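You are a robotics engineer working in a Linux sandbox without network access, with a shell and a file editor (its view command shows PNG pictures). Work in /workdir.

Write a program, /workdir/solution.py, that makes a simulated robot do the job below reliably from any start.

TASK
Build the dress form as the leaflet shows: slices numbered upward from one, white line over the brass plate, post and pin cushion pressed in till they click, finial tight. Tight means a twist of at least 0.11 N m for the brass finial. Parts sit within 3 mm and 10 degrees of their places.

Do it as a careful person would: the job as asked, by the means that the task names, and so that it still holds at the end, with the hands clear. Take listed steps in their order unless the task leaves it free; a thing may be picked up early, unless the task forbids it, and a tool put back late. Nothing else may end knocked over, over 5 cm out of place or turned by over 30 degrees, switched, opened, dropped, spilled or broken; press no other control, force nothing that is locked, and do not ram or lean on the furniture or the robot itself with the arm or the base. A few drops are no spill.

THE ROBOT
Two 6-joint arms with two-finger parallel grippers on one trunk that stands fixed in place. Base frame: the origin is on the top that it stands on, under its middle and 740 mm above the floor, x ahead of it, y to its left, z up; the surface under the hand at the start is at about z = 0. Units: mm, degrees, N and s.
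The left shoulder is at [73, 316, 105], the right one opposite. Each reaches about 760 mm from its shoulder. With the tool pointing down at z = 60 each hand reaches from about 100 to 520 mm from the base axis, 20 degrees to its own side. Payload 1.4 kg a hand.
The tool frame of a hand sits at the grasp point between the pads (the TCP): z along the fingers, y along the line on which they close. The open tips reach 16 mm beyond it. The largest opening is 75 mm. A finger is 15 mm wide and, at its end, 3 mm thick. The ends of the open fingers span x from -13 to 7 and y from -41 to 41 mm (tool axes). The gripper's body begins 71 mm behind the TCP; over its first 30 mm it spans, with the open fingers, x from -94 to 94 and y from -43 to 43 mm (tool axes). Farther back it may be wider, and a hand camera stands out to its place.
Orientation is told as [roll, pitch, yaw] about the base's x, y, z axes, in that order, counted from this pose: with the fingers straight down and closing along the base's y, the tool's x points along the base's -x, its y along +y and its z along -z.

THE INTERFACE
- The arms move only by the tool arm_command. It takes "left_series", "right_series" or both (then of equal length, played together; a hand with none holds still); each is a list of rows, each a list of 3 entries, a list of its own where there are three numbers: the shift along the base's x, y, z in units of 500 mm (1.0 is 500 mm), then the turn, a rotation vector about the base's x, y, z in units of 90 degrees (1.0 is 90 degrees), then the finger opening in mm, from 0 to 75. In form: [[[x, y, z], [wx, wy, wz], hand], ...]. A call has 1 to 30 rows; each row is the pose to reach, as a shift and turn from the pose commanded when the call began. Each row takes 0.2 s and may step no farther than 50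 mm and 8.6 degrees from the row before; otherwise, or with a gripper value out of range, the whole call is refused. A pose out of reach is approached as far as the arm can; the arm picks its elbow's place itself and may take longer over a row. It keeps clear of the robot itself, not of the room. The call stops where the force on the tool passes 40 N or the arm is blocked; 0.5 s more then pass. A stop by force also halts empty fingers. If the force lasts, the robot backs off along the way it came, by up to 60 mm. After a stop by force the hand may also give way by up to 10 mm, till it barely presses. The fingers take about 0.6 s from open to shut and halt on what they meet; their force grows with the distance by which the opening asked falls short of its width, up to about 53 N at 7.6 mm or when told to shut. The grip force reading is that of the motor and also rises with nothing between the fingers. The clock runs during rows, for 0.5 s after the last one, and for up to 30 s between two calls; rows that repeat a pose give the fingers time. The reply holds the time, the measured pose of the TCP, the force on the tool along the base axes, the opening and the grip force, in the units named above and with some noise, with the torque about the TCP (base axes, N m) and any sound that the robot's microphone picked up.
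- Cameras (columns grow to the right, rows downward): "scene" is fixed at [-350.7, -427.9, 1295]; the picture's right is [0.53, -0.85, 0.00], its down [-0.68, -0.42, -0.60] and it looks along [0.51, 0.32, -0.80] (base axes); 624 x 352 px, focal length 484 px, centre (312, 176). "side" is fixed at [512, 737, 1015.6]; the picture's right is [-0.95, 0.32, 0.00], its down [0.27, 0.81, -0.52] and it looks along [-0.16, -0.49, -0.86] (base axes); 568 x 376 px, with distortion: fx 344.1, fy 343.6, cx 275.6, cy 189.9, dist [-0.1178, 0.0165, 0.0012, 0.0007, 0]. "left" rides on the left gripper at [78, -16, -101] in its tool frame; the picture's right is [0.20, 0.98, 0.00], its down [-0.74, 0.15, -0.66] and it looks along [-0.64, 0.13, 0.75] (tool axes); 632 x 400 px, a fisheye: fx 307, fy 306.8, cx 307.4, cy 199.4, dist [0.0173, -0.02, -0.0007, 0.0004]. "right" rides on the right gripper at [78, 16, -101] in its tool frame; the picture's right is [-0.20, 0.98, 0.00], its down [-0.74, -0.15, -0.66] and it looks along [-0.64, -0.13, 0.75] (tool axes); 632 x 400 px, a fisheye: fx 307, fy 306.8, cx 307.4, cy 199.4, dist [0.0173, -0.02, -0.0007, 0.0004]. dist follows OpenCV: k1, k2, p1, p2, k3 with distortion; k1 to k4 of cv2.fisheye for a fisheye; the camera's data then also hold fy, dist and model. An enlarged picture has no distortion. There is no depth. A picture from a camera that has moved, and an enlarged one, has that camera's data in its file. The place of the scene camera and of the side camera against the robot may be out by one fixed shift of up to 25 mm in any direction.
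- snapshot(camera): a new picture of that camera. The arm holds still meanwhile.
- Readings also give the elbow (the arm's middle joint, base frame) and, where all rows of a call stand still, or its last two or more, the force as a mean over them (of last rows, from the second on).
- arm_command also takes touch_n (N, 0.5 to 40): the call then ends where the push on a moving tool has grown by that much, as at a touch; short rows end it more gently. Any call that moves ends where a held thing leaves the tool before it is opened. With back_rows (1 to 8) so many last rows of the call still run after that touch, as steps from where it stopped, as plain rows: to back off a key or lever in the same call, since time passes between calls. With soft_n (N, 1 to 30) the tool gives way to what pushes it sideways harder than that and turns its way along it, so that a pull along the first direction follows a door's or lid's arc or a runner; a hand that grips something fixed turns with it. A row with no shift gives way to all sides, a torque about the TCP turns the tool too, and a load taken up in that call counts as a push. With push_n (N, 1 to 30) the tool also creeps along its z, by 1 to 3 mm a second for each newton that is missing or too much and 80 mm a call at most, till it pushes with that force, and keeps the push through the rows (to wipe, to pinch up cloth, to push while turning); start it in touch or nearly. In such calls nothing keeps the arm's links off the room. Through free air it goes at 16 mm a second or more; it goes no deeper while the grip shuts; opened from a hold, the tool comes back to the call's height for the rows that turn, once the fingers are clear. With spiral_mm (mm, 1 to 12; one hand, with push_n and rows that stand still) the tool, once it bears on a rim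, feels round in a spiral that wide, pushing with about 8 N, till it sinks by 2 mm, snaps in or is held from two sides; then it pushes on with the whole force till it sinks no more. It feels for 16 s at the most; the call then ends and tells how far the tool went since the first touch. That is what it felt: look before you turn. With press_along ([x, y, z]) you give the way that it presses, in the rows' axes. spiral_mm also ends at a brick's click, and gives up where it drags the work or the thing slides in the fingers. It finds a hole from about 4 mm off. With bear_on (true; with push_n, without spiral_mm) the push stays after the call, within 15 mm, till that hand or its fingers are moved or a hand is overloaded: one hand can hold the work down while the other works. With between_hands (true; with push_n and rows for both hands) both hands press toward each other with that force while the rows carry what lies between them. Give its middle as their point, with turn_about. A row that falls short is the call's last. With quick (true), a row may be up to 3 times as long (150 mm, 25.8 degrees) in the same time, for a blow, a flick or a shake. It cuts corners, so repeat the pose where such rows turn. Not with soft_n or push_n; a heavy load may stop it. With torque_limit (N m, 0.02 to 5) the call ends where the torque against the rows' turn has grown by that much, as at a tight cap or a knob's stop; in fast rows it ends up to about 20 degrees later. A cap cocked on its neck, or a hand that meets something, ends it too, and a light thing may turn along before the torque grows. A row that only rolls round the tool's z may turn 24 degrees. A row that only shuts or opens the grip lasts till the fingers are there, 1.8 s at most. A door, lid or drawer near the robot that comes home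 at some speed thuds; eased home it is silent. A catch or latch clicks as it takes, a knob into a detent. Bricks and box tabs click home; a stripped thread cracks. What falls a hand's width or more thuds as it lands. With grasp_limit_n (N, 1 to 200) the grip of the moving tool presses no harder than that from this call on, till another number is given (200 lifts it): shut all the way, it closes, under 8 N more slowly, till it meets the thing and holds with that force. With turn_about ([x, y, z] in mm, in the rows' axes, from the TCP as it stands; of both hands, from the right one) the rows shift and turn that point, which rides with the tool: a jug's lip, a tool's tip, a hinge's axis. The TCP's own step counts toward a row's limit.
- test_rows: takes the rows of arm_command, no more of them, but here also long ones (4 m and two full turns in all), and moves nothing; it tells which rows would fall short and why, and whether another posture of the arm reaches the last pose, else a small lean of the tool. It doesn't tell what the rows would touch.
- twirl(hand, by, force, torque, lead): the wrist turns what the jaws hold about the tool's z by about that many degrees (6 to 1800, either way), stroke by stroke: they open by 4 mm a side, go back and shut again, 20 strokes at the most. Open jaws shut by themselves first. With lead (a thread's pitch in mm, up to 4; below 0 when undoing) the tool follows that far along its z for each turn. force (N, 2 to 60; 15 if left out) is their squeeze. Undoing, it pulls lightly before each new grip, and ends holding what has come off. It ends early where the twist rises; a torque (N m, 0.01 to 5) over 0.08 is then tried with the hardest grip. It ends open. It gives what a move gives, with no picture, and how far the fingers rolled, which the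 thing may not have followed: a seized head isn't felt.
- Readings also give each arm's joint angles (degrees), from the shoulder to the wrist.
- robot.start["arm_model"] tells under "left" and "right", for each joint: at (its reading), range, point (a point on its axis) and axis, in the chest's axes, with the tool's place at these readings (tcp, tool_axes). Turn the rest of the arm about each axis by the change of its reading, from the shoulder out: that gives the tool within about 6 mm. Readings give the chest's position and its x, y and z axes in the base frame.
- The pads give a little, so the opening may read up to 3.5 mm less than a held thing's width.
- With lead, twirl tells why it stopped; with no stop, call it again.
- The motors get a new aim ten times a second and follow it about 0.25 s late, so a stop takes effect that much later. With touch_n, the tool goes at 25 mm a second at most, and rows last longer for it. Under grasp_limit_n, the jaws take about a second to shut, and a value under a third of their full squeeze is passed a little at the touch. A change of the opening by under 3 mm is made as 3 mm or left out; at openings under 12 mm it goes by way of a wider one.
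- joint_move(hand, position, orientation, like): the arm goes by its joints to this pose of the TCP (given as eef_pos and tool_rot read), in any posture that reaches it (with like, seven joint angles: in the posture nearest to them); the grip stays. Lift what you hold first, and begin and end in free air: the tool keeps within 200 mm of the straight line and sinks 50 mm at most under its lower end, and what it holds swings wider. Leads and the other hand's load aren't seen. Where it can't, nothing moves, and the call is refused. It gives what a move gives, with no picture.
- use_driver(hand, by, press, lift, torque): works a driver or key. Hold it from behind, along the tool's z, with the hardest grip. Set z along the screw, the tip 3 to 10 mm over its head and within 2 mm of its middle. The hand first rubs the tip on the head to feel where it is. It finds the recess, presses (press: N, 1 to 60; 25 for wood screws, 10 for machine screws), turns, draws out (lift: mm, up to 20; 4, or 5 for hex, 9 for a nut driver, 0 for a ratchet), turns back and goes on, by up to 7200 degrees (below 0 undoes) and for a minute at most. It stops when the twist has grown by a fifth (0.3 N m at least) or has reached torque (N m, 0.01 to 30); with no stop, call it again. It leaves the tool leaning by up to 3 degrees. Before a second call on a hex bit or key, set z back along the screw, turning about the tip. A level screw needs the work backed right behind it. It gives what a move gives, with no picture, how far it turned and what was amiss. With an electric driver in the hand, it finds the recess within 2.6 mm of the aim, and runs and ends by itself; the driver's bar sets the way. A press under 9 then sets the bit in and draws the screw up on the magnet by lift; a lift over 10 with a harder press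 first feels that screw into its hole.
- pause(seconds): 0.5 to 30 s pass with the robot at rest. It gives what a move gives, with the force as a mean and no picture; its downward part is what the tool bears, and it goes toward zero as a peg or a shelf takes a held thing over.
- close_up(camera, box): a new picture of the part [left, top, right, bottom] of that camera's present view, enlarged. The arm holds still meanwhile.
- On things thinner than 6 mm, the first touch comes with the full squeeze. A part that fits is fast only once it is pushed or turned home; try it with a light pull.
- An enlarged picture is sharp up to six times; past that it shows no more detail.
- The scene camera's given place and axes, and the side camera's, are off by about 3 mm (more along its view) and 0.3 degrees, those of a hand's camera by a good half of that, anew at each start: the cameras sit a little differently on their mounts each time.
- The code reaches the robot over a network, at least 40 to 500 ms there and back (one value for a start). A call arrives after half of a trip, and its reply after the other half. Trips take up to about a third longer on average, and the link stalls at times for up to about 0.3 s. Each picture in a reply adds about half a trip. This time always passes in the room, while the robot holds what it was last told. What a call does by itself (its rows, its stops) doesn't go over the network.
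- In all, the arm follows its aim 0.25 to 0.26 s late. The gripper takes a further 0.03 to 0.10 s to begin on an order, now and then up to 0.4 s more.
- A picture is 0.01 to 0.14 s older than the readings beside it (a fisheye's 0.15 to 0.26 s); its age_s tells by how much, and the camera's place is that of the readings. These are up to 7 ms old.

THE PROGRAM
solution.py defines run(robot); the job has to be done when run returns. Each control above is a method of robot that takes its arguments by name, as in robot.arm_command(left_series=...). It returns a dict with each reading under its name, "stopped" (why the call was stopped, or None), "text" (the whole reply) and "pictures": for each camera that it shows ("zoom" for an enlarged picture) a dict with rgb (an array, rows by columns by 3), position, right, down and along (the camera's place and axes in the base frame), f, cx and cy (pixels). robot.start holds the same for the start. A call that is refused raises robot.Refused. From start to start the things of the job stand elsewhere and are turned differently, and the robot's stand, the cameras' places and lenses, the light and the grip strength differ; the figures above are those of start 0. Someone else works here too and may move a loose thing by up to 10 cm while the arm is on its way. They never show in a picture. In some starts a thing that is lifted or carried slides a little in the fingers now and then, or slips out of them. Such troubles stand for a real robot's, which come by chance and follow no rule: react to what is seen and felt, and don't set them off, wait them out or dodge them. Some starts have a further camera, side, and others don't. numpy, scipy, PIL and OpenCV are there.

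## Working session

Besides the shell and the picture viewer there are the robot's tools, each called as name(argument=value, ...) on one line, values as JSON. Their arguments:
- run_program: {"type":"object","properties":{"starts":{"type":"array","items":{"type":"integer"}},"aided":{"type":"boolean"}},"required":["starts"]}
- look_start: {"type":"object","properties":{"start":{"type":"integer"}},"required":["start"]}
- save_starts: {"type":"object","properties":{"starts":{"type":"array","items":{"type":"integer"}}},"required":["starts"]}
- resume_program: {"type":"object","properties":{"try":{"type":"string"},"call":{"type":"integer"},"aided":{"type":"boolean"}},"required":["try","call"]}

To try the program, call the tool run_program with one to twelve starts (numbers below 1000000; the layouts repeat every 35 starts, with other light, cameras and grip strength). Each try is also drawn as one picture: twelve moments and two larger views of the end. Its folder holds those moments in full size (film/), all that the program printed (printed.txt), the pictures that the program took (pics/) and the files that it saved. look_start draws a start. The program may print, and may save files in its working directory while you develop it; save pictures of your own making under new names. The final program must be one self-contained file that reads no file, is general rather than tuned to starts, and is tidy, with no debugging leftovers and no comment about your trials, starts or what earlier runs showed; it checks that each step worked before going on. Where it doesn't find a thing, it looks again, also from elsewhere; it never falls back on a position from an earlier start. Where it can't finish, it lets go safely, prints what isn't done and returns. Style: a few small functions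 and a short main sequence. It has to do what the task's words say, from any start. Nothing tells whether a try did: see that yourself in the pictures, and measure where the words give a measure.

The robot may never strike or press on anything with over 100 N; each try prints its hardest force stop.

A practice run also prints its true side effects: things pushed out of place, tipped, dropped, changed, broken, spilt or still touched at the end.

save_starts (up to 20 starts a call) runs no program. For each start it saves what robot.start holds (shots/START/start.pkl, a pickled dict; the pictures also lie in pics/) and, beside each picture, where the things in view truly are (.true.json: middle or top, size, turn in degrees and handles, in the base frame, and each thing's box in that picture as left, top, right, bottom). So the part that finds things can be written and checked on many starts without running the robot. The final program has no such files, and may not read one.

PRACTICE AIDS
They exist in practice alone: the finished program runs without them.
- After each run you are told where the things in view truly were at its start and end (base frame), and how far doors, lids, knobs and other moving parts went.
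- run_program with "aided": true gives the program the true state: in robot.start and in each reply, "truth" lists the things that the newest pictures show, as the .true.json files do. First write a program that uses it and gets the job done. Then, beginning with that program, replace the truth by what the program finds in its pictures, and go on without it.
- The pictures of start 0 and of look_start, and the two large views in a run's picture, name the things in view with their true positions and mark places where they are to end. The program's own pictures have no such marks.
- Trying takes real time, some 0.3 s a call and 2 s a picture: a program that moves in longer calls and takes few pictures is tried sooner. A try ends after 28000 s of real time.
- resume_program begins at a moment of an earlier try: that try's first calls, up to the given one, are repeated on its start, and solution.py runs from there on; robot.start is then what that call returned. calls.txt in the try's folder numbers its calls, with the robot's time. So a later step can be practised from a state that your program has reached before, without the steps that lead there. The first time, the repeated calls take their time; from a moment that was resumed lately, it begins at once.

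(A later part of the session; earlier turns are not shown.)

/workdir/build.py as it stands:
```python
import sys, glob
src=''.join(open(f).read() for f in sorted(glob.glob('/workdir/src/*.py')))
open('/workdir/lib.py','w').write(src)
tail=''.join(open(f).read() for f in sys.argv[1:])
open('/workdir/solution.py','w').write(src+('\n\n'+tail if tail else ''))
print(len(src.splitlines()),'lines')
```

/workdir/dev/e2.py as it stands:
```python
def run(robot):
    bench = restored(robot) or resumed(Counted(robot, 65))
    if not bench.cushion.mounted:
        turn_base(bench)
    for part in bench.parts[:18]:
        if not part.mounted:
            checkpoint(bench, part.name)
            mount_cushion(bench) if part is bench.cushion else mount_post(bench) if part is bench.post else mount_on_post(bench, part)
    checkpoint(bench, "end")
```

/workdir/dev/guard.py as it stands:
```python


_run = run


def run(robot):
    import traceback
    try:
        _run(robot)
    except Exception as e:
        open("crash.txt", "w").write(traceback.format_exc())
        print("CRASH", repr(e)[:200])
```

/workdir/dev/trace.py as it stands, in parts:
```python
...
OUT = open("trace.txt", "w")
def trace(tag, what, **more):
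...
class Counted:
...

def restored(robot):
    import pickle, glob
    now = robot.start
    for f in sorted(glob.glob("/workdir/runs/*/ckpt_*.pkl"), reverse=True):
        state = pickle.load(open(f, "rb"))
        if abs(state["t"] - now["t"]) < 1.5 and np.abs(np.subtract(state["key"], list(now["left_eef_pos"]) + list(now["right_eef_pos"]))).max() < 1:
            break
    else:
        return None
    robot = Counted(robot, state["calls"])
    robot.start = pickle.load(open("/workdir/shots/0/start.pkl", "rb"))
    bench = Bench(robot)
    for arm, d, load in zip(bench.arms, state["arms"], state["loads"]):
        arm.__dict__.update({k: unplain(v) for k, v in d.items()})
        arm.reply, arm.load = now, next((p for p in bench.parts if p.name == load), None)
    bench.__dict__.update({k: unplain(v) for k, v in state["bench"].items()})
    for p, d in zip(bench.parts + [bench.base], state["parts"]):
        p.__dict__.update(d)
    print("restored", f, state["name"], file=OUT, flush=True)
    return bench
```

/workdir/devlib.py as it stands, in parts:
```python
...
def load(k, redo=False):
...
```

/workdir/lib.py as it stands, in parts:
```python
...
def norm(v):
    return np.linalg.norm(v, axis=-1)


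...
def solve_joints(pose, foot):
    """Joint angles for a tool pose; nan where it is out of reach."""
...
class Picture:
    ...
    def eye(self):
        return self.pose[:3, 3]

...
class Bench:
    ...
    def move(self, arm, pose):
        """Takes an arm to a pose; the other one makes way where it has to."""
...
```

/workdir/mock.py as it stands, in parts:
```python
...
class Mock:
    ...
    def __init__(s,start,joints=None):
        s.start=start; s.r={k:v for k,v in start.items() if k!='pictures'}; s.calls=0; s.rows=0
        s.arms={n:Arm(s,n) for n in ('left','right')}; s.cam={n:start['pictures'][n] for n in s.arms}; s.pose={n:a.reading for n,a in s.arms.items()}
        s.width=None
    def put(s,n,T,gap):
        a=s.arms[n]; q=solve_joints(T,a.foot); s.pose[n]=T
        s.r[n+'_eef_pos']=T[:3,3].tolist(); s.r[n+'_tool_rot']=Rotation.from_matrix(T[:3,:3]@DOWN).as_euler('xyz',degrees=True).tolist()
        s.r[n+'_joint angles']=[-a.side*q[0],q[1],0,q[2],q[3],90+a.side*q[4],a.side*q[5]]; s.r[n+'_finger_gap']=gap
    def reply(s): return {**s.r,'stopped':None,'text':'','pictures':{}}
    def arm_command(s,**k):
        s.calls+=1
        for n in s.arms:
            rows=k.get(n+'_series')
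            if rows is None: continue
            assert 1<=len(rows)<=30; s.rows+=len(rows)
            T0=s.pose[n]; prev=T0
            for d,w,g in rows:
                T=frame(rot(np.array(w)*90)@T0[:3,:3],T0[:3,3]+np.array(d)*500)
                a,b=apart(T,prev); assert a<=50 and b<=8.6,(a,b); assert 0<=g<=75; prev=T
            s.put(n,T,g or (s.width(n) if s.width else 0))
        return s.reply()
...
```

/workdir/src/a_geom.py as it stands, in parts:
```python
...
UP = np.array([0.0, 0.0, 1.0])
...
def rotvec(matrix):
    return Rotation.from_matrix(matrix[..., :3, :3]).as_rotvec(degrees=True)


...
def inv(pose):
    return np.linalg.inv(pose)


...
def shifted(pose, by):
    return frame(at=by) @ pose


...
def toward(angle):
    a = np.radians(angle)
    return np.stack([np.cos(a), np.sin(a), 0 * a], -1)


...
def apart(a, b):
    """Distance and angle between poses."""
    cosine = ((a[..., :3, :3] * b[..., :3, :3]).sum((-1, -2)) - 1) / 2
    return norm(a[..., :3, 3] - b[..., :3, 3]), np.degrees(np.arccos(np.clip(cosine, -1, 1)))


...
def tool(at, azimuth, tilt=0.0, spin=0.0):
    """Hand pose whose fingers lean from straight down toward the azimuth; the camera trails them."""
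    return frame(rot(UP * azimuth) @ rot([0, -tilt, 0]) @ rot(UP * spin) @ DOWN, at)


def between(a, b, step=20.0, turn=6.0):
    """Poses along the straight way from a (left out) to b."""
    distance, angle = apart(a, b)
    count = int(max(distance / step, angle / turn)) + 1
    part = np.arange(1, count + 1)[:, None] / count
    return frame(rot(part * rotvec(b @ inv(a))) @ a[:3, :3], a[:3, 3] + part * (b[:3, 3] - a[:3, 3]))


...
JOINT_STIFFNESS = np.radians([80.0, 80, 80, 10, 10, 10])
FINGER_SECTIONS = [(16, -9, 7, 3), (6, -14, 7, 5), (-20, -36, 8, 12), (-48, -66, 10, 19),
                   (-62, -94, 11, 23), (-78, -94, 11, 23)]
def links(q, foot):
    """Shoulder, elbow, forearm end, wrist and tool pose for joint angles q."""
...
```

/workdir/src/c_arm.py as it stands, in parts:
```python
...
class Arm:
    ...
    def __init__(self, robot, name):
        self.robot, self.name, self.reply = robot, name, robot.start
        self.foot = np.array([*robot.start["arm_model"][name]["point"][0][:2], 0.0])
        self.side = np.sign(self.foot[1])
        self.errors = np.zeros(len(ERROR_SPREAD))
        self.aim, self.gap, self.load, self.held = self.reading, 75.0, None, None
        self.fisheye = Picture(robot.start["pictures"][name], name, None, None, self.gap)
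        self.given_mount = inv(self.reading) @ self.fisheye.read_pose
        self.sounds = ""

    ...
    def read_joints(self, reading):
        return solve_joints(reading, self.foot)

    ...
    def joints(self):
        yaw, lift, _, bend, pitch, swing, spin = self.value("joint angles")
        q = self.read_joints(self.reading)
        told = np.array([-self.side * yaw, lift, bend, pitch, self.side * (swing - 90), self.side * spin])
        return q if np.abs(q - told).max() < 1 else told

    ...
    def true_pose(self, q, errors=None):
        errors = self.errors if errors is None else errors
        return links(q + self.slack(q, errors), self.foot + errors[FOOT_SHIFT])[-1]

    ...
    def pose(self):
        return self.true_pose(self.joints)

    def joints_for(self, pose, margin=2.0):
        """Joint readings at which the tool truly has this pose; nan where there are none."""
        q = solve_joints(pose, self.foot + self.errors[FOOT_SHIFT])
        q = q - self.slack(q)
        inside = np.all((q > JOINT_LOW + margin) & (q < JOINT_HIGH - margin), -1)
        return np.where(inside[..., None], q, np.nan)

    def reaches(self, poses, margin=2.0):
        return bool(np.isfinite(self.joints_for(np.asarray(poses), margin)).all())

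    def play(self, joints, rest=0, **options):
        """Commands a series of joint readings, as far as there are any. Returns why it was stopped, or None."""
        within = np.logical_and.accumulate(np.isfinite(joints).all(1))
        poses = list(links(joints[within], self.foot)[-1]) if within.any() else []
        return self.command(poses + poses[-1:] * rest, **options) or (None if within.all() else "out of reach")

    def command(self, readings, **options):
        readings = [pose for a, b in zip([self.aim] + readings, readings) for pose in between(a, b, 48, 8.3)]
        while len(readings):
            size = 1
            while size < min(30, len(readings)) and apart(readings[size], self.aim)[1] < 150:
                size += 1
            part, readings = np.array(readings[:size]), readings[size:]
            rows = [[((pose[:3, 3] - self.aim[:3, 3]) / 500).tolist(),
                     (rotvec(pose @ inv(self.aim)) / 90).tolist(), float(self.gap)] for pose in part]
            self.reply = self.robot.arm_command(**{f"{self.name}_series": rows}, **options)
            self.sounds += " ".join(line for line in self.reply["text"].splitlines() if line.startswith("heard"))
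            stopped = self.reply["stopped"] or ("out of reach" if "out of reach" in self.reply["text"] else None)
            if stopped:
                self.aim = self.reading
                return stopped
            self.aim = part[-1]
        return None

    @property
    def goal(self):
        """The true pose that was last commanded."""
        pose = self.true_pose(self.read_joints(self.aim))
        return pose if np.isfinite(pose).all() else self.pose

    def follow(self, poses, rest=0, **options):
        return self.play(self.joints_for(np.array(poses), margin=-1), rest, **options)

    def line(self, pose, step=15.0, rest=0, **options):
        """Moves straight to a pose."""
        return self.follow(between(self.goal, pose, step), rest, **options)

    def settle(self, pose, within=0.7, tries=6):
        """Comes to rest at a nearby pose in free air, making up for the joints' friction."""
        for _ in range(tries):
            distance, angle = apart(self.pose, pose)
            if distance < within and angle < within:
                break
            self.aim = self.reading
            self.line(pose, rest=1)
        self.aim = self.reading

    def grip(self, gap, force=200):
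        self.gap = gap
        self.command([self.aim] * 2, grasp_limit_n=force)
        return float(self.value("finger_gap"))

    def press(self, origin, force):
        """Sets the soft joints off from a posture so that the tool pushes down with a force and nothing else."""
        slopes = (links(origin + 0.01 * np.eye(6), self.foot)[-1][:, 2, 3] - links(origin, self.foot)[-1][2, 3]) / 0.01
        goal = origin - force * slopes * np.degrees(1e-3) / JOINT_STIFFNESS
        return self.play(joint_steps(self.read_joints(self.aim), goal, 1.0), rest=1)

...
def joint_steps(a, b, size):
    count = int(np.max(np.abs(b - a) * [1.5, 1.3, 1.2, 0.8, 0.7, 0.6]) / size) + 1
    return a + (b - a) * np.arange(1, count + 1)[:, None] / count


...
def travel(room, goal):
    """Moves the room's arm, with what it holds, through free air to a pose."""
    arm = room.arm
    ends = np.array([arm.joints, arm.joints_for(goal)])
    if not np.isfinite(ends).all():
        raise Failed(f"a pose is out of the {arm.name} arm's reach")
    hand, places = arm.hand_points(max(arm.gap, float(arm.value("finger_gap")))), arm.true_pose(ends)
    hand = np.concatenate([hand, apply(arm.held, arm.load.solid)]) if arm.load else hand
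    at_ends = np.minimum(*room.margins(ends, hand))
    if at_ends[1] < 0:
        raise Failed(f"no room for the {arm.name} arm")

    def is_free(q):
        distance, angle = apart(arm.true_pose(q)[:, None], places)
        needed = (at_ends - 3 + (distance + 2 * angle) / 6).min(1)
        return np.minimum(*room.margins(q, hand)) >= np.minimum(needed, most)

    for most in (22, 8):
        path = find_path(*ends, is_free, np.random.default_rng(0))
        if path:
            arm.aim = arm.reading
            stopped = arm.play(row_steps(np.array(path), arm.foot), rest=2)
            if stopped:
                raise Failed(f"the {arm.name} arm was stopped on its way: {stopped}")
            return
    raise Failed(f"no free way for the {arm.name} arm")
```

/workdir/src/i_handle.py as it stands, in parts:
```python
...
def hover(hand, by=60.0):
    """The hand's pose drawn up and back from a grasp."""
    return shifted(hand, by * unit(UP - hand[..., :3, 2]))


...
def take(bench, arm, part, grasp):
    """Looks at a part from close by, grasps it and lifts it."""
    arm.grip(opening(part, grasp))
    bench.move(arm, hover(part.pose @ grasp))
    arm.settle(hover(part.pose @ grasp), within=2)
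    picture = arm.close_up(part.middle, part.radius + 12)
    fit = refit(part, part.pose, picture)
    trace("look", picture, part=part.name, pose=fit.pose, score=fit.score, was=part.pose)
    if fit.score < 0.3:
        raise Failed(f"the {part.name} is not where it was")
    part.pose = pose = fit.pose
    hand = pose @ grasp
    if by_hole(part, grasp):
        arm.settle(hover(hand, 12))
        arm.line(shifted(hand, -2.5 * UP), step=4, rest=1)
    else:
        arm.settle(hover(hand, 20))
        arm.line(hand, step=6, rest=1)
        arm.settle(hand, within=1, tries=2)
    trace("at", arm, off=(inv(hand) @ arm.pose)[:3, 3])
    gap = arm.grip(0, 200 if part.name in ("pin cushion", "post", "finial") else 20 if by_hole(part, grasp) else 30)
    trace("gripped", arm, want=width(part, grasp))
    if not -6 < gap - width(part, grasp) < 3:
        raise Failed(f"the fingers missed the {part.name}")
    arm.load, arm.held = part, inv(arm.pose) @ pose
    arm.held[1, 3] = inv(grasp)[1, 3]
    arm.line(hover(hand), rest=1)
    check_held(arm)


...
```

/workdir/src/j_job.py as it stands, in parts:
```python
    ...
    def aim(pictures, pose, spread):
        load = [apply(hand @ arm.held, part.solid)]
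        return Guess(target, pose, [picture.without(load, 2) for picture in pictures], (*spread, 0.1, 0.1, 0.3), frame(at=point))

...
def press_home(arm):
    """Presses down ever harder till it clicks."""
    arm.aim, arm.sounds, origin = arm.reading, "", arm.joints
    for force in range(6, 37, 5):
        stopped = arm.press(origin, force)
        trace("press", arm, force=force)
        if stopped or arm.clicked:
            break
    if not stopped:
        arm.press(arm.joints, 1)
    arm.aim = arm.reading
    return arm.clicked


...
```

```bash
cd /workdir && python3 - <<'EOF'
import re,glob
p='src/c_arm.py'; s=open(p).read()
a=s.index("    def play(self"); b=s.index("    def follow(self")
s=s[:a]+'''    def play(self, joints, rest=0, **options):
        """Commands a series of joint readings, as far as there are any. Returns why it was stopped, or None.

        Each joint is told to go a little farther, by as much as its friction holds it back.
        """
        within = np.logical_and.accumulate(np.isfinite(joints).all(1))
        series = [self.aim + self.lead]
        for q in joints[within]:
            self.aim, self.lead = q, np.clip(self.lead + 4 * (q - self.aim), -JOINT_LAG, JOINT_LAG)
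            series.append(self.aim + self.lead)
        stopped = self.command(links(series + series[-1:] * rest, self.foot)[-1], **options)
        if stopped:
            self.aim, self.lead = self.joints, np.zeros(6)
        return stopped or (None if within.all() else "out of reach")

    def command(self, readings, **options):
        """Moves the tool from the first of these poses through the others."""
        readings = [readings[0]] + [pose for a, b in zip(readings, readings[1:]) for pose in between(a, b, 48, 8.3)]
        while len(readings) > 1:
            origin, size = readings[0], 1
            while size < min(30, len(readings) - 1) and apart(readings[size + 1], origin)[1] < 150:
                size += 1
            rows = [[((pose[:3, 3] - origin[:3, 3]) / 500).tolist(),
                     (rotvec(pose @ inv(origin)) / 90).tolist(), float(self.gap)] for pose in readings[1:size + 1]]
            self.reply, readings = self.robot.arm_command(**{f"{self.name}_series": rows}, **options), readings[size:]
            self.sounds += " ".join(line for line in self.reply["text"].splitlines() if line.startswith("heard"))
            if self.reply["stopped"] or "out of reach" in self.reply["text"]:
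                return self.reply["stopped"] or "out of reach"
        return None

    @property
    def goal(self):
        """The true pose that was last commanded."""
        return self.true_pose(self.aim)

    def reckon(self):
        """Counts further moves from where the arm is, not from where it was told to be."""
        self.aim = self.joints

'''+s[b:]
s=s.replace("self.aim, self.gap, self.load, self.held = self.reading, 75.0, None, None","self.aim, self.lead, self.gap, self.load, self.held = self.joints, np.zeros(6), 75.0, None, None")
s=s.replace("self.command([self.aim] * 2, grasp_limit_n=force)","self.play(self.aim[None], rest=1, grasp_limit_n=force)")
s=s.replace("joint_steps(self.read_joints(self.aim), goal, 1.0)","joint_steps(self.aim, goal, 1.0)")
s=s.replace("self.aim = self.reading","self.reckon()").replace("arm.aim = arm.reading","arm.reckon()")
open(p,'w').write(s)
p='src/a_geom.py'; s=open(p).read()
s=s.replace("FINGER_SECTIONS =","JOINT_LAG = np.array([0.15, 0.27, 0.1, 0.3, 0.22, 0.25])\nFINGER_SECTIONS =",1)
open(p,'w').write(s)
for p in ['src/i_handle.py','src/j_job.py','dev/w0.py']:
    s=open(p).read()
    s=s.replace('arm.aim, arm.sounds, origin = arm.reading, "", arm.joints','arm.aim, arm.sounds, origin = arm.joints, "", arm.joints').replace("arm.aim = arm.reading","arm.reckon()")
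    open(p,'w').write(s)
p='dev/trace.py'; s=open(p).read()
s=s.replace('''p.name == load), None)
''','''p.name == load), None)
        if arm.aim.ndim == 2:
            arm.reckon()
''')
open(p,'w').write(s)
EOF
grep -n "\.aim" src/*.py | grep -v c_arm
cat > dev/e5.py <<'EOF'
def run(robot):
    global JOINT_LAG
    bench = restored(robot)
    arm = bench.arms[1]
    lag = JOINT_LAG
    np.set_printoptions(suppress=True, precision=2, linewidth=250)
    for az, r, z, tilt, off in ((10, 420, 110, 40, 0), (-10, 300, 110, 30, 60)):
        home = tool(arm.foot + r * toward(az) + UP * z, az + off, tilt)
        bench.move(arm, home)
        for gain in (0, 1):
            JOINT_LAG = lag * gain
            rng, errors, tries = np.random.default_rng(1), [], []
            for i in range(14):
                goal = shifted(home, rng.normal(0, 5, 3))
                arm.reckon()
                arm.line(goal, step=5, rest=1)
                errors.append((arm.pose - goal)[:3, 3])
                n = arm.robot.calls
                arm.settle(goal, 0.7, 4)
                tries.append((arm.robot.calls - n, apart(arm.pose, goal)[0]))
            print("gain", gain, "rms", np.sqrt(np.mean(np.square(errors), 0)), "max", np.abs(errors).max(0), "settle", np.mean(tries, 0), np.max(tries, 0), file=OUT, flush=True)
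EOF
python3 build.py dev/trace.py dev/w0.py dev/e2.py; export OMP_NUM_THREADS=1 OPENBLAS_NUM_THREADS=1; timeout 40 python3 mock.py; tail -2 /tmp/mock/trace.txt;  python3 build.py dev/trace.py dev/w0.py dev/e5.py dev/guard.py
```

```text
src/j_job.py:100:    arm.aim, arm.sounds, origin = arm.joints, "", arm.joints
1612 lines
#57 align stem score 0.90 at [335.8 134.2 270. ] lean 1 moved [0. 0. 0.] [ 0.  0. -0.] | post [334.6 131.1  10. ] 0.90
error left t=0.0 [329.3 136.7 304.3] F[ 0.1 -1.   0. ] gap 44.0 error=[ 2.1  2.5 -3. ] turn=[1.  0.3 0.6]
1612 linesTraceback (most recent call last):
  File "/workdir/mock.py", line 48, in <module>
    g['run'](r); print('calls',r.calls)
    ~~~~~~~~^^^
  File "solution.py", line 1744, in run
    mount_cushion(bench) if part is bench.cushion else mount_post(bench) if part is bench.post else mount_on_post(bench, part)
                                                                                                    ~~~~~~~~~~~~~^^^^^^^^^^^^^
  File "solution.py", line 1587, in mount_on_post
    arm, entry = bring(bench, part)
                 ~~~~~^^^^^^^^^^^^^
  File "solution.py", line 1537, in bring
    align(bench, arm, bench.post if entry == POST else bench.base, place, watched)
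    ~~~~~^^^^^^^^^^^^^^^^^^^^^^^^^^^^^^^^^^^^^^^^^^^^^^^^^^^^^^^^^^^^^^^^^^^^^^^^^
  File "solution.py", line 1404, in align
    raise Failed(f"the {arm.load.name} cannot be held steady over its place")
lib.Failed: the stem cannot be held steady over its place
```

resume_program(try="016_start0", call=966)

```text
start 0: the program ran to its end; ended at 1489 s after 234 calls; force stops 0; side effects: none; picture: runs/024_start0/film.png
truly, at the start (base frame, mm): brass collar middle [584.0, 397.0, 5.0], turned -152.0 degrees; turned stem middle [600.0, -292.0, 15.0], turned 14.0 degrees; blue body slice middle [243.0, -68.0, 15.0], turned 54.0 degrees; pink body slice middle [332.0, 273.0, 15.0], turned -9.0 degrees; yellow body slice middle [367.0, -18.0, 15.0], turned 0.0 degrees; green body slice middle [367.0, 396.0, 15.0], turned 0.0 degrees; blue body slice middle [433.0, 593.0, 7.0], turned -63.0 degrees; pink body slice middle [508.0, -137.0, 15.0], turned 161.0 degrees; yellow body slice middle [136.0, 63.0, 7.0], turned 14.0 degrees; green body slice middle [367.0, 495.0, 15.0], turned 180.0 degrees; blue body slice middle [367.0, -120.0, 15.0], turned 0.0 degrees; pink body slice middle [142.0, 191.0, 7.0], turned -175.0 degrees; yellow body slice middle [262.0, -210.0, 15.0], turned 180.0 degrees; green body slice middle [463.0, 122.0, 7.0], turned 22.0 degrees; linen neck middle [324.0, -270.0, 14.0], turned 30.0 degrees; neck ring middle [457.0, 344.0, 12.0], turned -170.0 degrees
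truly, at the end (base frame, mm): brass collar middle [328.0, 145.0, 37.0], turned -163.0 degrees; turned stem middle [328.0, 146.0, 56.0], turned 7.0 degrees; blue body slice middle [329.0, 147.0, 77.0], turned -41.0 degrees; pink body slice middle [329.0, 147.0, 90.0], turned -41.0 degrees; yellow body slice middle [329.0, 147.0, 103.0], turned -41.0 degrees; green body slice middle [329.0, 146.0, 116.0], turned -42.0 degrees; blue body slice middle [328.0, 145.0, 129.0], turned -41.0 degrees; pink body slice middle [327.0, 144.0, 142.0], turned -41.0 degrees; yellow body slice middle [327.0, 144.0, 155.0], turned -41.0 degrees; green body slice middle [325.0, 141.0, 168.0], turned -41.0 degrees; blue body slice middle [325.0, 142.0, 181.0], turned -42.0 degrees; pink body slice middle [142.0, 191.0, 7.0], turned -175.0 degrees; yellow body slice middle [262.0, -210.0, 15.0], turned 180.0 degrees; green body slice middle [463.0, 122.0, 7.0], turned 22.0 degrees; linen neck middle [324.0, -270.0, 14.0], turned 30.0 degrees; neck ring middle [457.0, 344.0, 12.0], turned -170.0 degrees
```

```bash
cd /workdir && cat runs/024_start0/trace.txt runs/024_start0/crash.txt
```

```text
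restored /workdir/runs/021_start0/ckpt_968.pkl slice 10
gain 0 rms [1.54 0.91 2.35] max [3.56 1.85 4.76] settle [2.79 0.88] [4.   3.16]
gain 1 rms [1.59 0.56 1.87] max [2.54 1.   4.83] settle [3.07 1.16] [4.   2.99]
gain 0 rms [1.5  0.99 1.18] max [2.98 1.99 2.55] settle [3.36 0.78] [4.   1.27]
gain 1 rms [1.42 0.91 1.12] max [3.01 1.64 1.77] settle [3.36 1.17] [4.   2.48]cat: runs/024_start0/crash.txt: No such file or directory
```

```bash
cd /workdir && cat > dev/e5.py <<'EOF'
def run(robot):
    global JOINT_LAG
    bench = restored(robot)
    arm = bench.arms[1]
    JOINT_LAG = JOINT_LAG * 0
    np.set_printoptions(suppress=True, precision=2, linewidth=250)
    home = tool(arm.foot + 380 * toward(10) + UP * 110, 10, 35)
    bench.move(arm, home)
    q = arm.aim.copy()
    sign = 1
    for size, rows, rest, opt in ((0.002, 1, 0, {}), (0.02, 1, 0, {}), (0.25, 1, 0, {}), (0.25, 1, 3, {}), (0.25, 4, 0, {}), (0.25, 12, 0, {}), (0.25, 28, 0, {}), (0.25, 4, 0, {"touch_n": 20})):
        sign = -sign
        d = sign * np.array([1, -1, 1, -1, 1, 1.0])
        arm.play(np.array([arm.aim + d * 0.5, arm.aim + d]))
        errors = []
        for i in range(9):
            arm.play(arm.aim + d * size * np.arange(1, rows + 1)[:, None] / rows, rest=rest, **opt)
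            errors.append((arm.aim - arm.joints) * d)
        print(size, rows, rest, opt, "mean", np.mean(errors, 0), "sd", np.std(errors, 0), "sd diff", np.std(np.diff(errors, axis=0), 0), file=OUT, flush=True)
EOF
python3 build.py dev/trace.py dev/w0.py dev/e5.py dev/guard.py
```

```text
1612 lines
```

resume_program(try="016_start0", call=966)

```text
start 0: the program ran to its end; ended at 1390 s after 81 calls; force stops 0; side effects: none; picture: runs/025_start0/film.png
truly, at the start (base frame, mm): brass collar middle [584.0, 397.0, 5.0], turned -152.0 degrees; turned stem middle [600.0, -292.0, 15.0], turned 14.0 degrees; blue body slice middle [243.0, -68.0, 15.0], turned 54.0 degrees; pink body slice middle [332.0, 273.0, 15.0], turned -9.0 degrees; yellow body slice middle [367.0, -18.0, 15.0], turned 0.0 degrees; green body slice middle [367.0, 396.0, 15.0], turned 0.0 degrees; blue body slice middle [433.0, 593.0, 7.0], turned -63.0 degrees; pink body slice middle [508.0, -137.0, 15.0], turned 161.0 degrees; yellow body slice middle [136.0, 63.0, 7.0], turned 14.0 degrees; green body slice middle [367.0, 495.0, 15.0], turned 180.0 degrees; blue body slice middle [367.0, -120.0, 15.0], turned 0.0 degrees; pink body slice middle [142.0, 191.0, 7.0], turned -175.0 degrees; yellow body slice middle [262.0, -210.0, 15.0], turned 180.0 degrees; green body slice middle [463.0, 122.0, 7.0], turned 22.0 degrees; linen neck middle [324.0, -270.0, 14.0], turned 30.0 degrees; neck ring middle [457.0, 344.0, 12.0], turned -170.0 degrees
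truly, at the end (base frame, mm): blue body slice middle [329.0, 147.0, 77.0], turned -41.0 degrees; pink body slice middle [329.0, 147.0, 90.0], turned -41.0 degrees; yellow body slice middle [329.0, 147.0, 103.0], turned -41.0 degrees; green body slice middle [329.0, 146.0, 116.0], turned -42.0 degrees; blue body slice middle [328.0, 145.0, 129.0], turned -41.0 degrees; pink body slice middle [327.0, 144.0, 142.0], turned -41.0 degrees; yellow body slice middle [327.0, 144.0, 155.0], turned -41.0 degrees; green body slice middle [325.0, 141.0, 168.0], turned -41.0 degrees; blue body slice middle [325.0, 142.0, 181.0], turned -42.0 degrees; pink body slice middle [142.0, 191.0, 7.0], turned -175.0 degrees; yellow body slice middle [262.0, -210.0, 15.0], turned 180.0 degrees; green body slice middle [463.0, 122.0, 7.0], turned 22.0 degrees; linen neck middle [324.0, -270.0, 14.0], turned 30.0 degrees; neck ring middle [457.0, 344.0, 12.0], turned -170.0 degrees; square post middle [328.0, 145.0, 137.0], turned -41.0 degrees; brass finial middle [467.0, -205.0, 23.0], turned -90.0 degrees
```

```bash
cd /workdir && cat runs/025_start0/trace.txt runs/025_start0/crash.txt
```

```text
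restored /workdir/runs/021_start0/ckpt_968.pkl slice 10
0.002 1 0 {} mean [ 0.47  0.34  0.23  0.47 -0.2   0.07] sd [0.01 0.01 0.01 0.01 0.01 0.01] sd diff [0. 0. 0. 0. 0. 0.]
0.02 1 0 {} mean [-0.13  0.27  0.35  0.13  0.37  0.43] sd [0.04 0.08 0.16 0.07 0.06 0.03] sd diff [0.04 0.06 0.08 0.07 0.09 0.02]
0.25 1 0 {} mean [ 0.6   0.45  0.55  0.74 -0.15 -0.12] sd [0.05 0.13 0.14 0.1  0.07 0.07] sd diff [0.07 0.14 0.17 0.13 0.08 0.09]
0.25 1 3 {} mean [-0.29  0.19  0.13 -0.17  0.49  0.48] sd [0.07 0.15 0.11 0.14 0.08 0.11] sd diff [0.11 0.23 0.17 0.21 0.13 0.12]
0.25 4 0 {} mean [ 0.44  0.47  0.48  0.62  0.02 -0.05] sd [0.09 0.11 0.14 0.11 0.12 0.1 ] sd diff [0.08 0.15 0.16 0.16 0.12 0.14]
0.25 12 0 {} mean [-0.22  0.02 -0.1  -0.29  0.41  0.4 ] sd [0.08 0.07 0.08 0.07 0.09 0.15] sd diff [0.1  0.1  0.1  0.1  0.1  0.24]
0.25 28 0 {} mean [ 0.46  0.44  0.43  0.47 -0.05 -0.01] sd [0.06 0.05 0.06 0.1  0.11 0.09] sd diff [0.06 0.08 0.1  0.11 0.15 0.08]
0.25 4 0 {'touch_n': 20} mean [-0.2   0.02 -0.08 -0.21  0.37  0.41] sd [0.08 0.08 0.12 0.12 0.12 0.1 ] sd diff [0.12 0.1  0.19 0.16 0.18 0.11]cat: runs/025_start0/crash.txt: No such file or directory
```

```bash
cd /workdir && cat > t9.py <<'EOF'
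import numpy as np
from lib import *
foot=np.array([60,-300,0.]); home=tool(foot+380*toward(10)+UP*110,10,35); q0=solve_joints(home,foot)
J=((links(q0+0.01*np.eye(6),foot)[-1][:,:3,3]-home[:3,3])/0.01)
W=np.array([0.19,0.3,0.14,0.33,0.25,0.27])
rng=np.random.default_rng(0)
def sim(slope,gain,lagk,N=4000):
    goal=rng.normal(0,1,(N,6)); d=np.sign(rng.normal(0,1,(N,6)))
    bias=rng.normal(0,.2,(N,6)); q=np.zeros((N,6)); lead=d*JOINT_LAG*lagk; cmd=q+d*W-bias+rng.normal(0,.1,(N,6))
    out=[]; done=np.zeros(N,bool)
    for t in range(7):
        dq=(goal-q)*(1 if t==0 else gain)
        nl=np.clip(lead+slope*dq,-JOINT_LAG*lagk,JOINT_LAG*lagk); nc=cmd+dq+nl-lead; nq=q
        for f in (.5,1,1):
            u=cmd+(nc-cmd)*f+bias+rng.normal(0,.09,(N,6)); nq=np.clip(nq,u-W,u+W)
        q=np.where(done[:,None],q,nq); cmd,lead=nc,nl
        e=(q-goal)@J; r=norm(e*[1,1,.5]); done|=r<.7; out.append(np.percentile(r,90))
    return np.round(out,2),done.mean().round(2)
for slope,lagk in ((0,0),(1,1),(2,1),(4,1),(2,.6)):
    for gain in (1,.7,.5): print(slope,lagk,gain,*sim(slope,gain,lagk))
EOF
python3 t9.py
```

```text
0 0 1 [4.17 1.85 1.48 1.22 1.03 0.83 0.69] 0.92
0 0 0.7 [4.08 2.17 1.54 1.25 1.05 0.88 0.72] 0.9
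0 0 0.5 [4.1  2.61 1.89 1.46 1.2  1.01 0.85] 0.83
1 1 1 [2.04 1.55 1.39 1.23 1.05 0.86 0.7 ] 0.91
1 1 0.7 [2.08 1.54 1.24 1.07 0.89 0.7  0.69] 0.94
1 1 0.5 [2.06 1.66 1.3  1.04 0.85 0.7  0.68] 0.95
2 1 1 [1.99 1.5  1.4  1.26 1.04 0.82 0.7 ] 0.91
2 1 0.7 [2.03 1.36 1.15 1.   0.81 0.69 0.68] 0.95
2 1 0.5 [1.99 1.45 1.1  0.92 0.74 0.69 0.68] 0.97
4 1 1 [1.97 1.58 1.42 1.24 1.02 0.78 0.69] 0.93
4 1 0.7 [1.99 1.25 1.07 0.85 0.69 0.67 0.67] 0.98
4 1 0.5 [1.99 1.27 0.97 0.76 0.68 0.67 0.67] 0.98
2 0.6 1 [2.64 1.4  1.07 0.81 0.68 0.67 0.67] 0.99
2 0.6 0.7 [2.54 1.45 1.03 0.74 0.68 0.67 0.67] 0.99
2 0.6 0.5 [2.58 1.65 1.14 0.85 0.69 0.67 0.67] 0.99
```

```bash
cd /workdir && python3 - <<'EOF'
p='src/c_arm.py'; s=open(p).read()
a=s.index("    def settle(self"); b=s.index("    def grip(self")
s=s[:a]+'''    def settle(self, pose, within=0.7, tries=6):
        """Comes to rest at a nearby pose in free air; the last bit is made up by halves, as the joints jitter."""
        for _ in range(tries):
            distance, angle = apart(self.pose, pose)
            if distance < within and angle < within:
                break
            self.reckon()
            if distance < 3.5 and self.reaches(pose, -1):
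                self.aim = (self.aim + self.joints_for(pose, -1)) / 2
            self.line(pose, rest=1)
        self.reckon()

'''+s[b:]
open(p,'w').write(s)
p='src/i_handle.py'; s=open(p).read()
s=s.replace('''        arm.settle(hover(hand, 12))
        arm.line(shifted(hand, -2.5 * UP), step=4, rest=1)
''','''        for _ in range(3):
            arm.settle(shifted(hand, 9 * UP))
            arm.line(shifted(hand, -2 * UP), step=3, rest=1)
            if abs((inv(hand) @ arm.pose)[1, 3]) < 1.8:
                break
''')
open(p,'w').write(s)
p='mock.py'; s=open(p).read()
s=s.replace('''        a=s.arms[n]; q=solve_joints(T,a.foot); s.pose[n]=T
''','''        a=s.arms[n]; u=solve_joints(T,a.foot); W=JOINT_LAG*1.1
        q=solve_joints(s.pose[n],a.foot); moved=np.abs(u-solve_joints(s.cmd[n],a.foot)).max()>1e-4; s.cmd[n]=T
        if moved: u=u+s.rng.normal(0,.07,6); q=np.clip(q,u-W,u+W)
        T=s.pose[n]=links(q,a.foot)[-1]
''')
s=s.replace("s.width=None","s.width=None; s.cmd=dict(s.pose); s.rng=np.random.default_rng(0)").replace("T0=s.pose[n]; prev=T0","T0=s.cmd[n]; prev=T0")
open(p,'w').write(s)
EOF
python3 build.py dev/trace.py dev/w0.py dev/e2.py dev/guard.py; export OMP_NUM_THREADS=1 OPENBLAS_NUM_THREADS=1; timeout 40 python3 mock.py; tail -2 /tmp/mock/trace.txt
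```

```text
1617 lines
#43 seat slice 2 score 0.90 at [330.4 130.9  85. ] lean 0 moved [0. 0. 0.] [ 0.  0. -0.]
fetch left t=0.0 [314.1 146.7 238.1] F[ 0.1 -1.   0. ] gap 66.00014872838362 part=slice 3 cost=[2.6 2.3] tilt=40.0
```

resume_program(try="021_start0", call=1023)

```text
start 0: the program ran to its end; ended at 1328 s after 3 calls; force stops 1, the hardest at 48 N; side effects: form slice10 is still touched; picture: runs/026_start0/film.png
truly, at the start (base frame, mm): brass collar middle [584.0, 397.0, 5.0], turned -152.0 degrees; turned stem middle [600.0, -292.0, 15.0], turned 14.0 degrees; blue body slice middle [243.0, -68.0, 15.0], turned 54.0 degrees; pink body slice middle [332.0, 273.0, 15.0], turned -9.0 degrees; yellow body slice middle [367.0, -18.0, 15.0], turned 0.0 degrees; green body slice middle [367.0, 396.0, 15.0], turned 0.0 degrees; blue body slice middle [433.0, 593.0, 7.0], turned -63.0 degrees; pink body slice middle [508.0, -137.0, 15.0], turned 161.0 degrees; yellow body slice middle [136.0, 63.0, 7.0], turned 14.0 degrees; green body slice middle [367.0, 495.0, 15.0], turned 180.0 degrees; blue body slice middle [367.0, -120.0, 15.0], turned 0.0 degrees; pink body slice middle [142.0, 191.0, 7.0], turned -175.0 degrees; yellow body slice middle [262.0, -210.0, 15.0], turned 180.0 degrees; green body slice middle [463.0, 122.0, 7.0], turned 22.0 degrees; linen neck middle [324.0, -270.0, 14.0], turned 30.0 degrees; neck ring middle [457.0, 344.0, 12.0], turned -170.0 degrees
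truly, at the end (base frame, mm): blue body slice middle [329.0, 147.0, 77.0], turned -41.0 degrees; pink body slice middle [329.0, 147.0, 90.0], turned -41.0 degrees; yellow body slice middle [329.0, 146.0, 103.0], turned -41.0 degrees; green body slice middle [329.0, 146.0, 116.0], turned -43.0 degrees; blue body slice middle [328.0, 145.0, 129.0], turned -41.0 degrees; pink body slice middle [327.0, 144.0, 142.0], turned -41.0 degrees; yellow body slice middle [327.0, 144.0, 155.0], turned -41.0 degrees; green body slice middle [325.0, 141.0, 168.0], turned -41.0 degrees; blue body slice middle [325.0, 142.0, 181.0], turned -42.0 degrees; pink body slice middle [325.0, 142.0, 194.0], turned -41.0 degrees; yellow body slice middle [262.0, -210.0, 15.0], turned 180.0 degrees; green body slice middle [463.0, 122.0, 7.0], turned 22.0 degrees; linen neck middle [324.0, -270.0, 14.0], turned 30.0 degrees; neck ring middle [457.0, 344.0, 12.0], turned -170.0 degrees; square post middle [328.0, 145.0, 137.0], turned -41.0 degrees; brass finial middle [467.0, -205.0, 23.0], turned -90.0 degrees
CRASH Failed('the left arm was stopped on its way: stopped in row 11 (left hand): the force on the tool passed its limit at 48 N (the readings are from after the stop); the commanded pose is now the measure
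```

```bash
cd /workdir && cat runs/026_start0/trace.txt runs/026_start0/crash.txt | cut -c1-200
```

```text
!! call 68 t=1327.7 [] stopped in row 11 (left hand): the force on the tool passed its limit at 48 N (the readings are from after the stop); the commanded pose is now the measured one
Traceback (most recent call last):
  File "solution.py", line 1759, in run
    _run(robot)
    ~~~~^^^^^^^
  File "solution.py", line 1745, in run
    turn_base(bench)
    ~~~~~~~~~^^^^^^^
  File "solution.py", line 1472, in turn_base
    bench.move(arm, hover(base.pose @ grasp))
    ~~~~~~~~~~^^^^^^^^^^^^^^^^^^^^^^^^^^^^^^^
  File "solution.py", line 1102, in move
    travel(self.room(arm), pose)
    ~~~~~~^^^^^^^^^^^^^^^^^^^^^^
  File "solution.py", line 603, in travel
    raise Failed(f"the {arm.name} arm was stopped on its way: {stopped}")
<run_path>.Failed: the left arm was stopped on its way: stopped in row 11 (left hand): the force on the tool passed its limit at 48 N (the readings are from after the stop); the commanded pose is now 
```

```bash
cd /workdir && ls runs/021_start0/*.pkl; grep -n "pause" runs/021_start0/calls.txt | tail -4; sed -n '1020,1027p' runs/021_start0/calls.txt | cut -c1-150; head -3 runs/021_start0/calls.txt | cut -c1-200
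```

```text
runs/021_start0/ckpt_1023.pkl
runs/021_start0/ckpt_968.pkl
runs/021_start0/log.pkl
919:919 1177.6 s pause
966:966 1238.2 s pause
967:967 1239.3 s pause
1022:1022 1314.5 s pause
1020 1313.2 s close_up
1021 1313.4 s close_up
1022 1314.5 s pause
1023 1318.1 s arm_command
1024 1323.1 s arm_command
1025 1327.3 s arm_command
1026 1328.3 s arm_command
1027 1328.4 s close_up
1 5.1 s arm_command
2 5.1 s snapshot
3 10.3 s arm_command
```

```bash
cd /workdir && python3 - <<'EOF'
p='dev/trace.py'; s=open(p).read()
a=s.index("def restored(robot):"); b=s.index('    robot.start = pickle.load')
s=s[:a]+'''def restored(robot):
    import pickle, glob, re
    now = robot.start
    for f in sorted(glob.glob("/workdir/runs/*/ckpt_*.pkl"), reverse=True):
        state = pickle.load(open(f, "rb"))
        if abs(state["t"] - now["t"]) < 0.3 and np.abs(np.subtract(state["key"], list(now["left_eef_pos"]) + list(now["right_eef_pos"]))).max() < 1:
            break
    else:
        assert now["t"] < 300, "no checkpoint here"
        return None
    import os
    calls = [int(l.split()[0]) for l in open(os.path.dirname(f) + "/calls.txt") if "pause" in l and abs(float(l.split()[1]) - state["t"]) < 0.3]
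    robot = Counted(robot, calls[0])
'''+s[b:]
open(p,'w').write(s)
EOF
python3 build.py dev/trace.py dev/w0.py dev/e2.py dev/guard.py
```

```text
1617 lines
```

resume_program(try="021_start0", call=1022)

```text
start 0: the program ran to its end; ended at 1616 s after 219 calls; force stops 0; side effects: none; picture: runs/027_start0/film.png
truly, at the start (base frame, mm): brass collar middle [584.0, 397.0, 5.0], turned -152.0 degrees; turned stem middle [600.0, -292.0, 15.0], turned 14.0 degrees; blue body slice middle [243.0, -68.0, 15.0], turned 54.0 degrees; pink body slice middle [332.0, 273.0, 15.0], turned -9.0 degrees; yellow body slice middle [367.0, -18.0, 15.0], turned 0.0 degrees; green body slice middle [367.0, 396.0, 15.0], turned 0.0 degrees; blue body slice middle [433.0, 593.0, 7.0], turned -63.0 degrees; pink body slice middle [508.0, -137.0, 15.0], turned 161.0 degrees; yellow body slice middle [136.0, 63.0, 7.0], turned 14.0 degrees; green body slice middle [367.0, 495.0, 15.0], turned 180.0 degrees; blue body slice middle [367.0, -120.0, 15.0], turned 0.0 degrees; pink body slice middle [142.0, 191.0, 7.0], turned -175.0 degrees; yellow body slice middle [262.0, -210.0, 15.0], turned 180.0 degrees; green body slice middle [463.0, 122.0, 7.0], turned 22.0 degrees; linen neck middle [324.0, -270.0, 14.0], turned 30.0 degrees; neck ring middle [457.0, 344.0, 12.0], turned -170.0 degrees
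truly, at the end (base frame, mm): blue body slice middle [329.0, 147.0, 77.0], turned -41.0 degrees; pink body slice middle [329.0, 147.0, 90.0], turned -41.0 degrees; yellow body slice middle [329.0, 147.0, 103.0], turned -41.0 degrees; green body slice middle [329.0, 146.0, 116.0], turned -42.0 degrees; blue body slice middle [328.0, 145.0, 129.0], turned -41.0 degrees; pink body slice middle [327.0, 144.0, 142.0], turned -41.0 degrees; yellow body slice middle [327.0, 144.0, 155.0], turned -41.0 degrees; green body slice middle [325.0, 141.0, 168.0], turned -41.0 degrees; blue body slice middle [325.0, 142.0, 180.0], turned -42.0 degrees; pink body slice middle [326.0, 142.0, 193.0], turned -44.0 degrees; yellow body slice middle [328.0, 145.0, 206.0], turned -41.0 degrees; green body slice middle [329.0, 145.0, 219.0], turned -41.0 degrees; linen neck middle [329.0, 145.0, 235.0], turned -26.0 degrees; neck ring middle [328.0, 145.0, 248.0], turned -153.0 degrees; square post middle [328.0, 145.0, 137.0], turned -41.0 degrees; brass finial middle [467.0, -205.0, 23.0], turned -90.0 degrees
```

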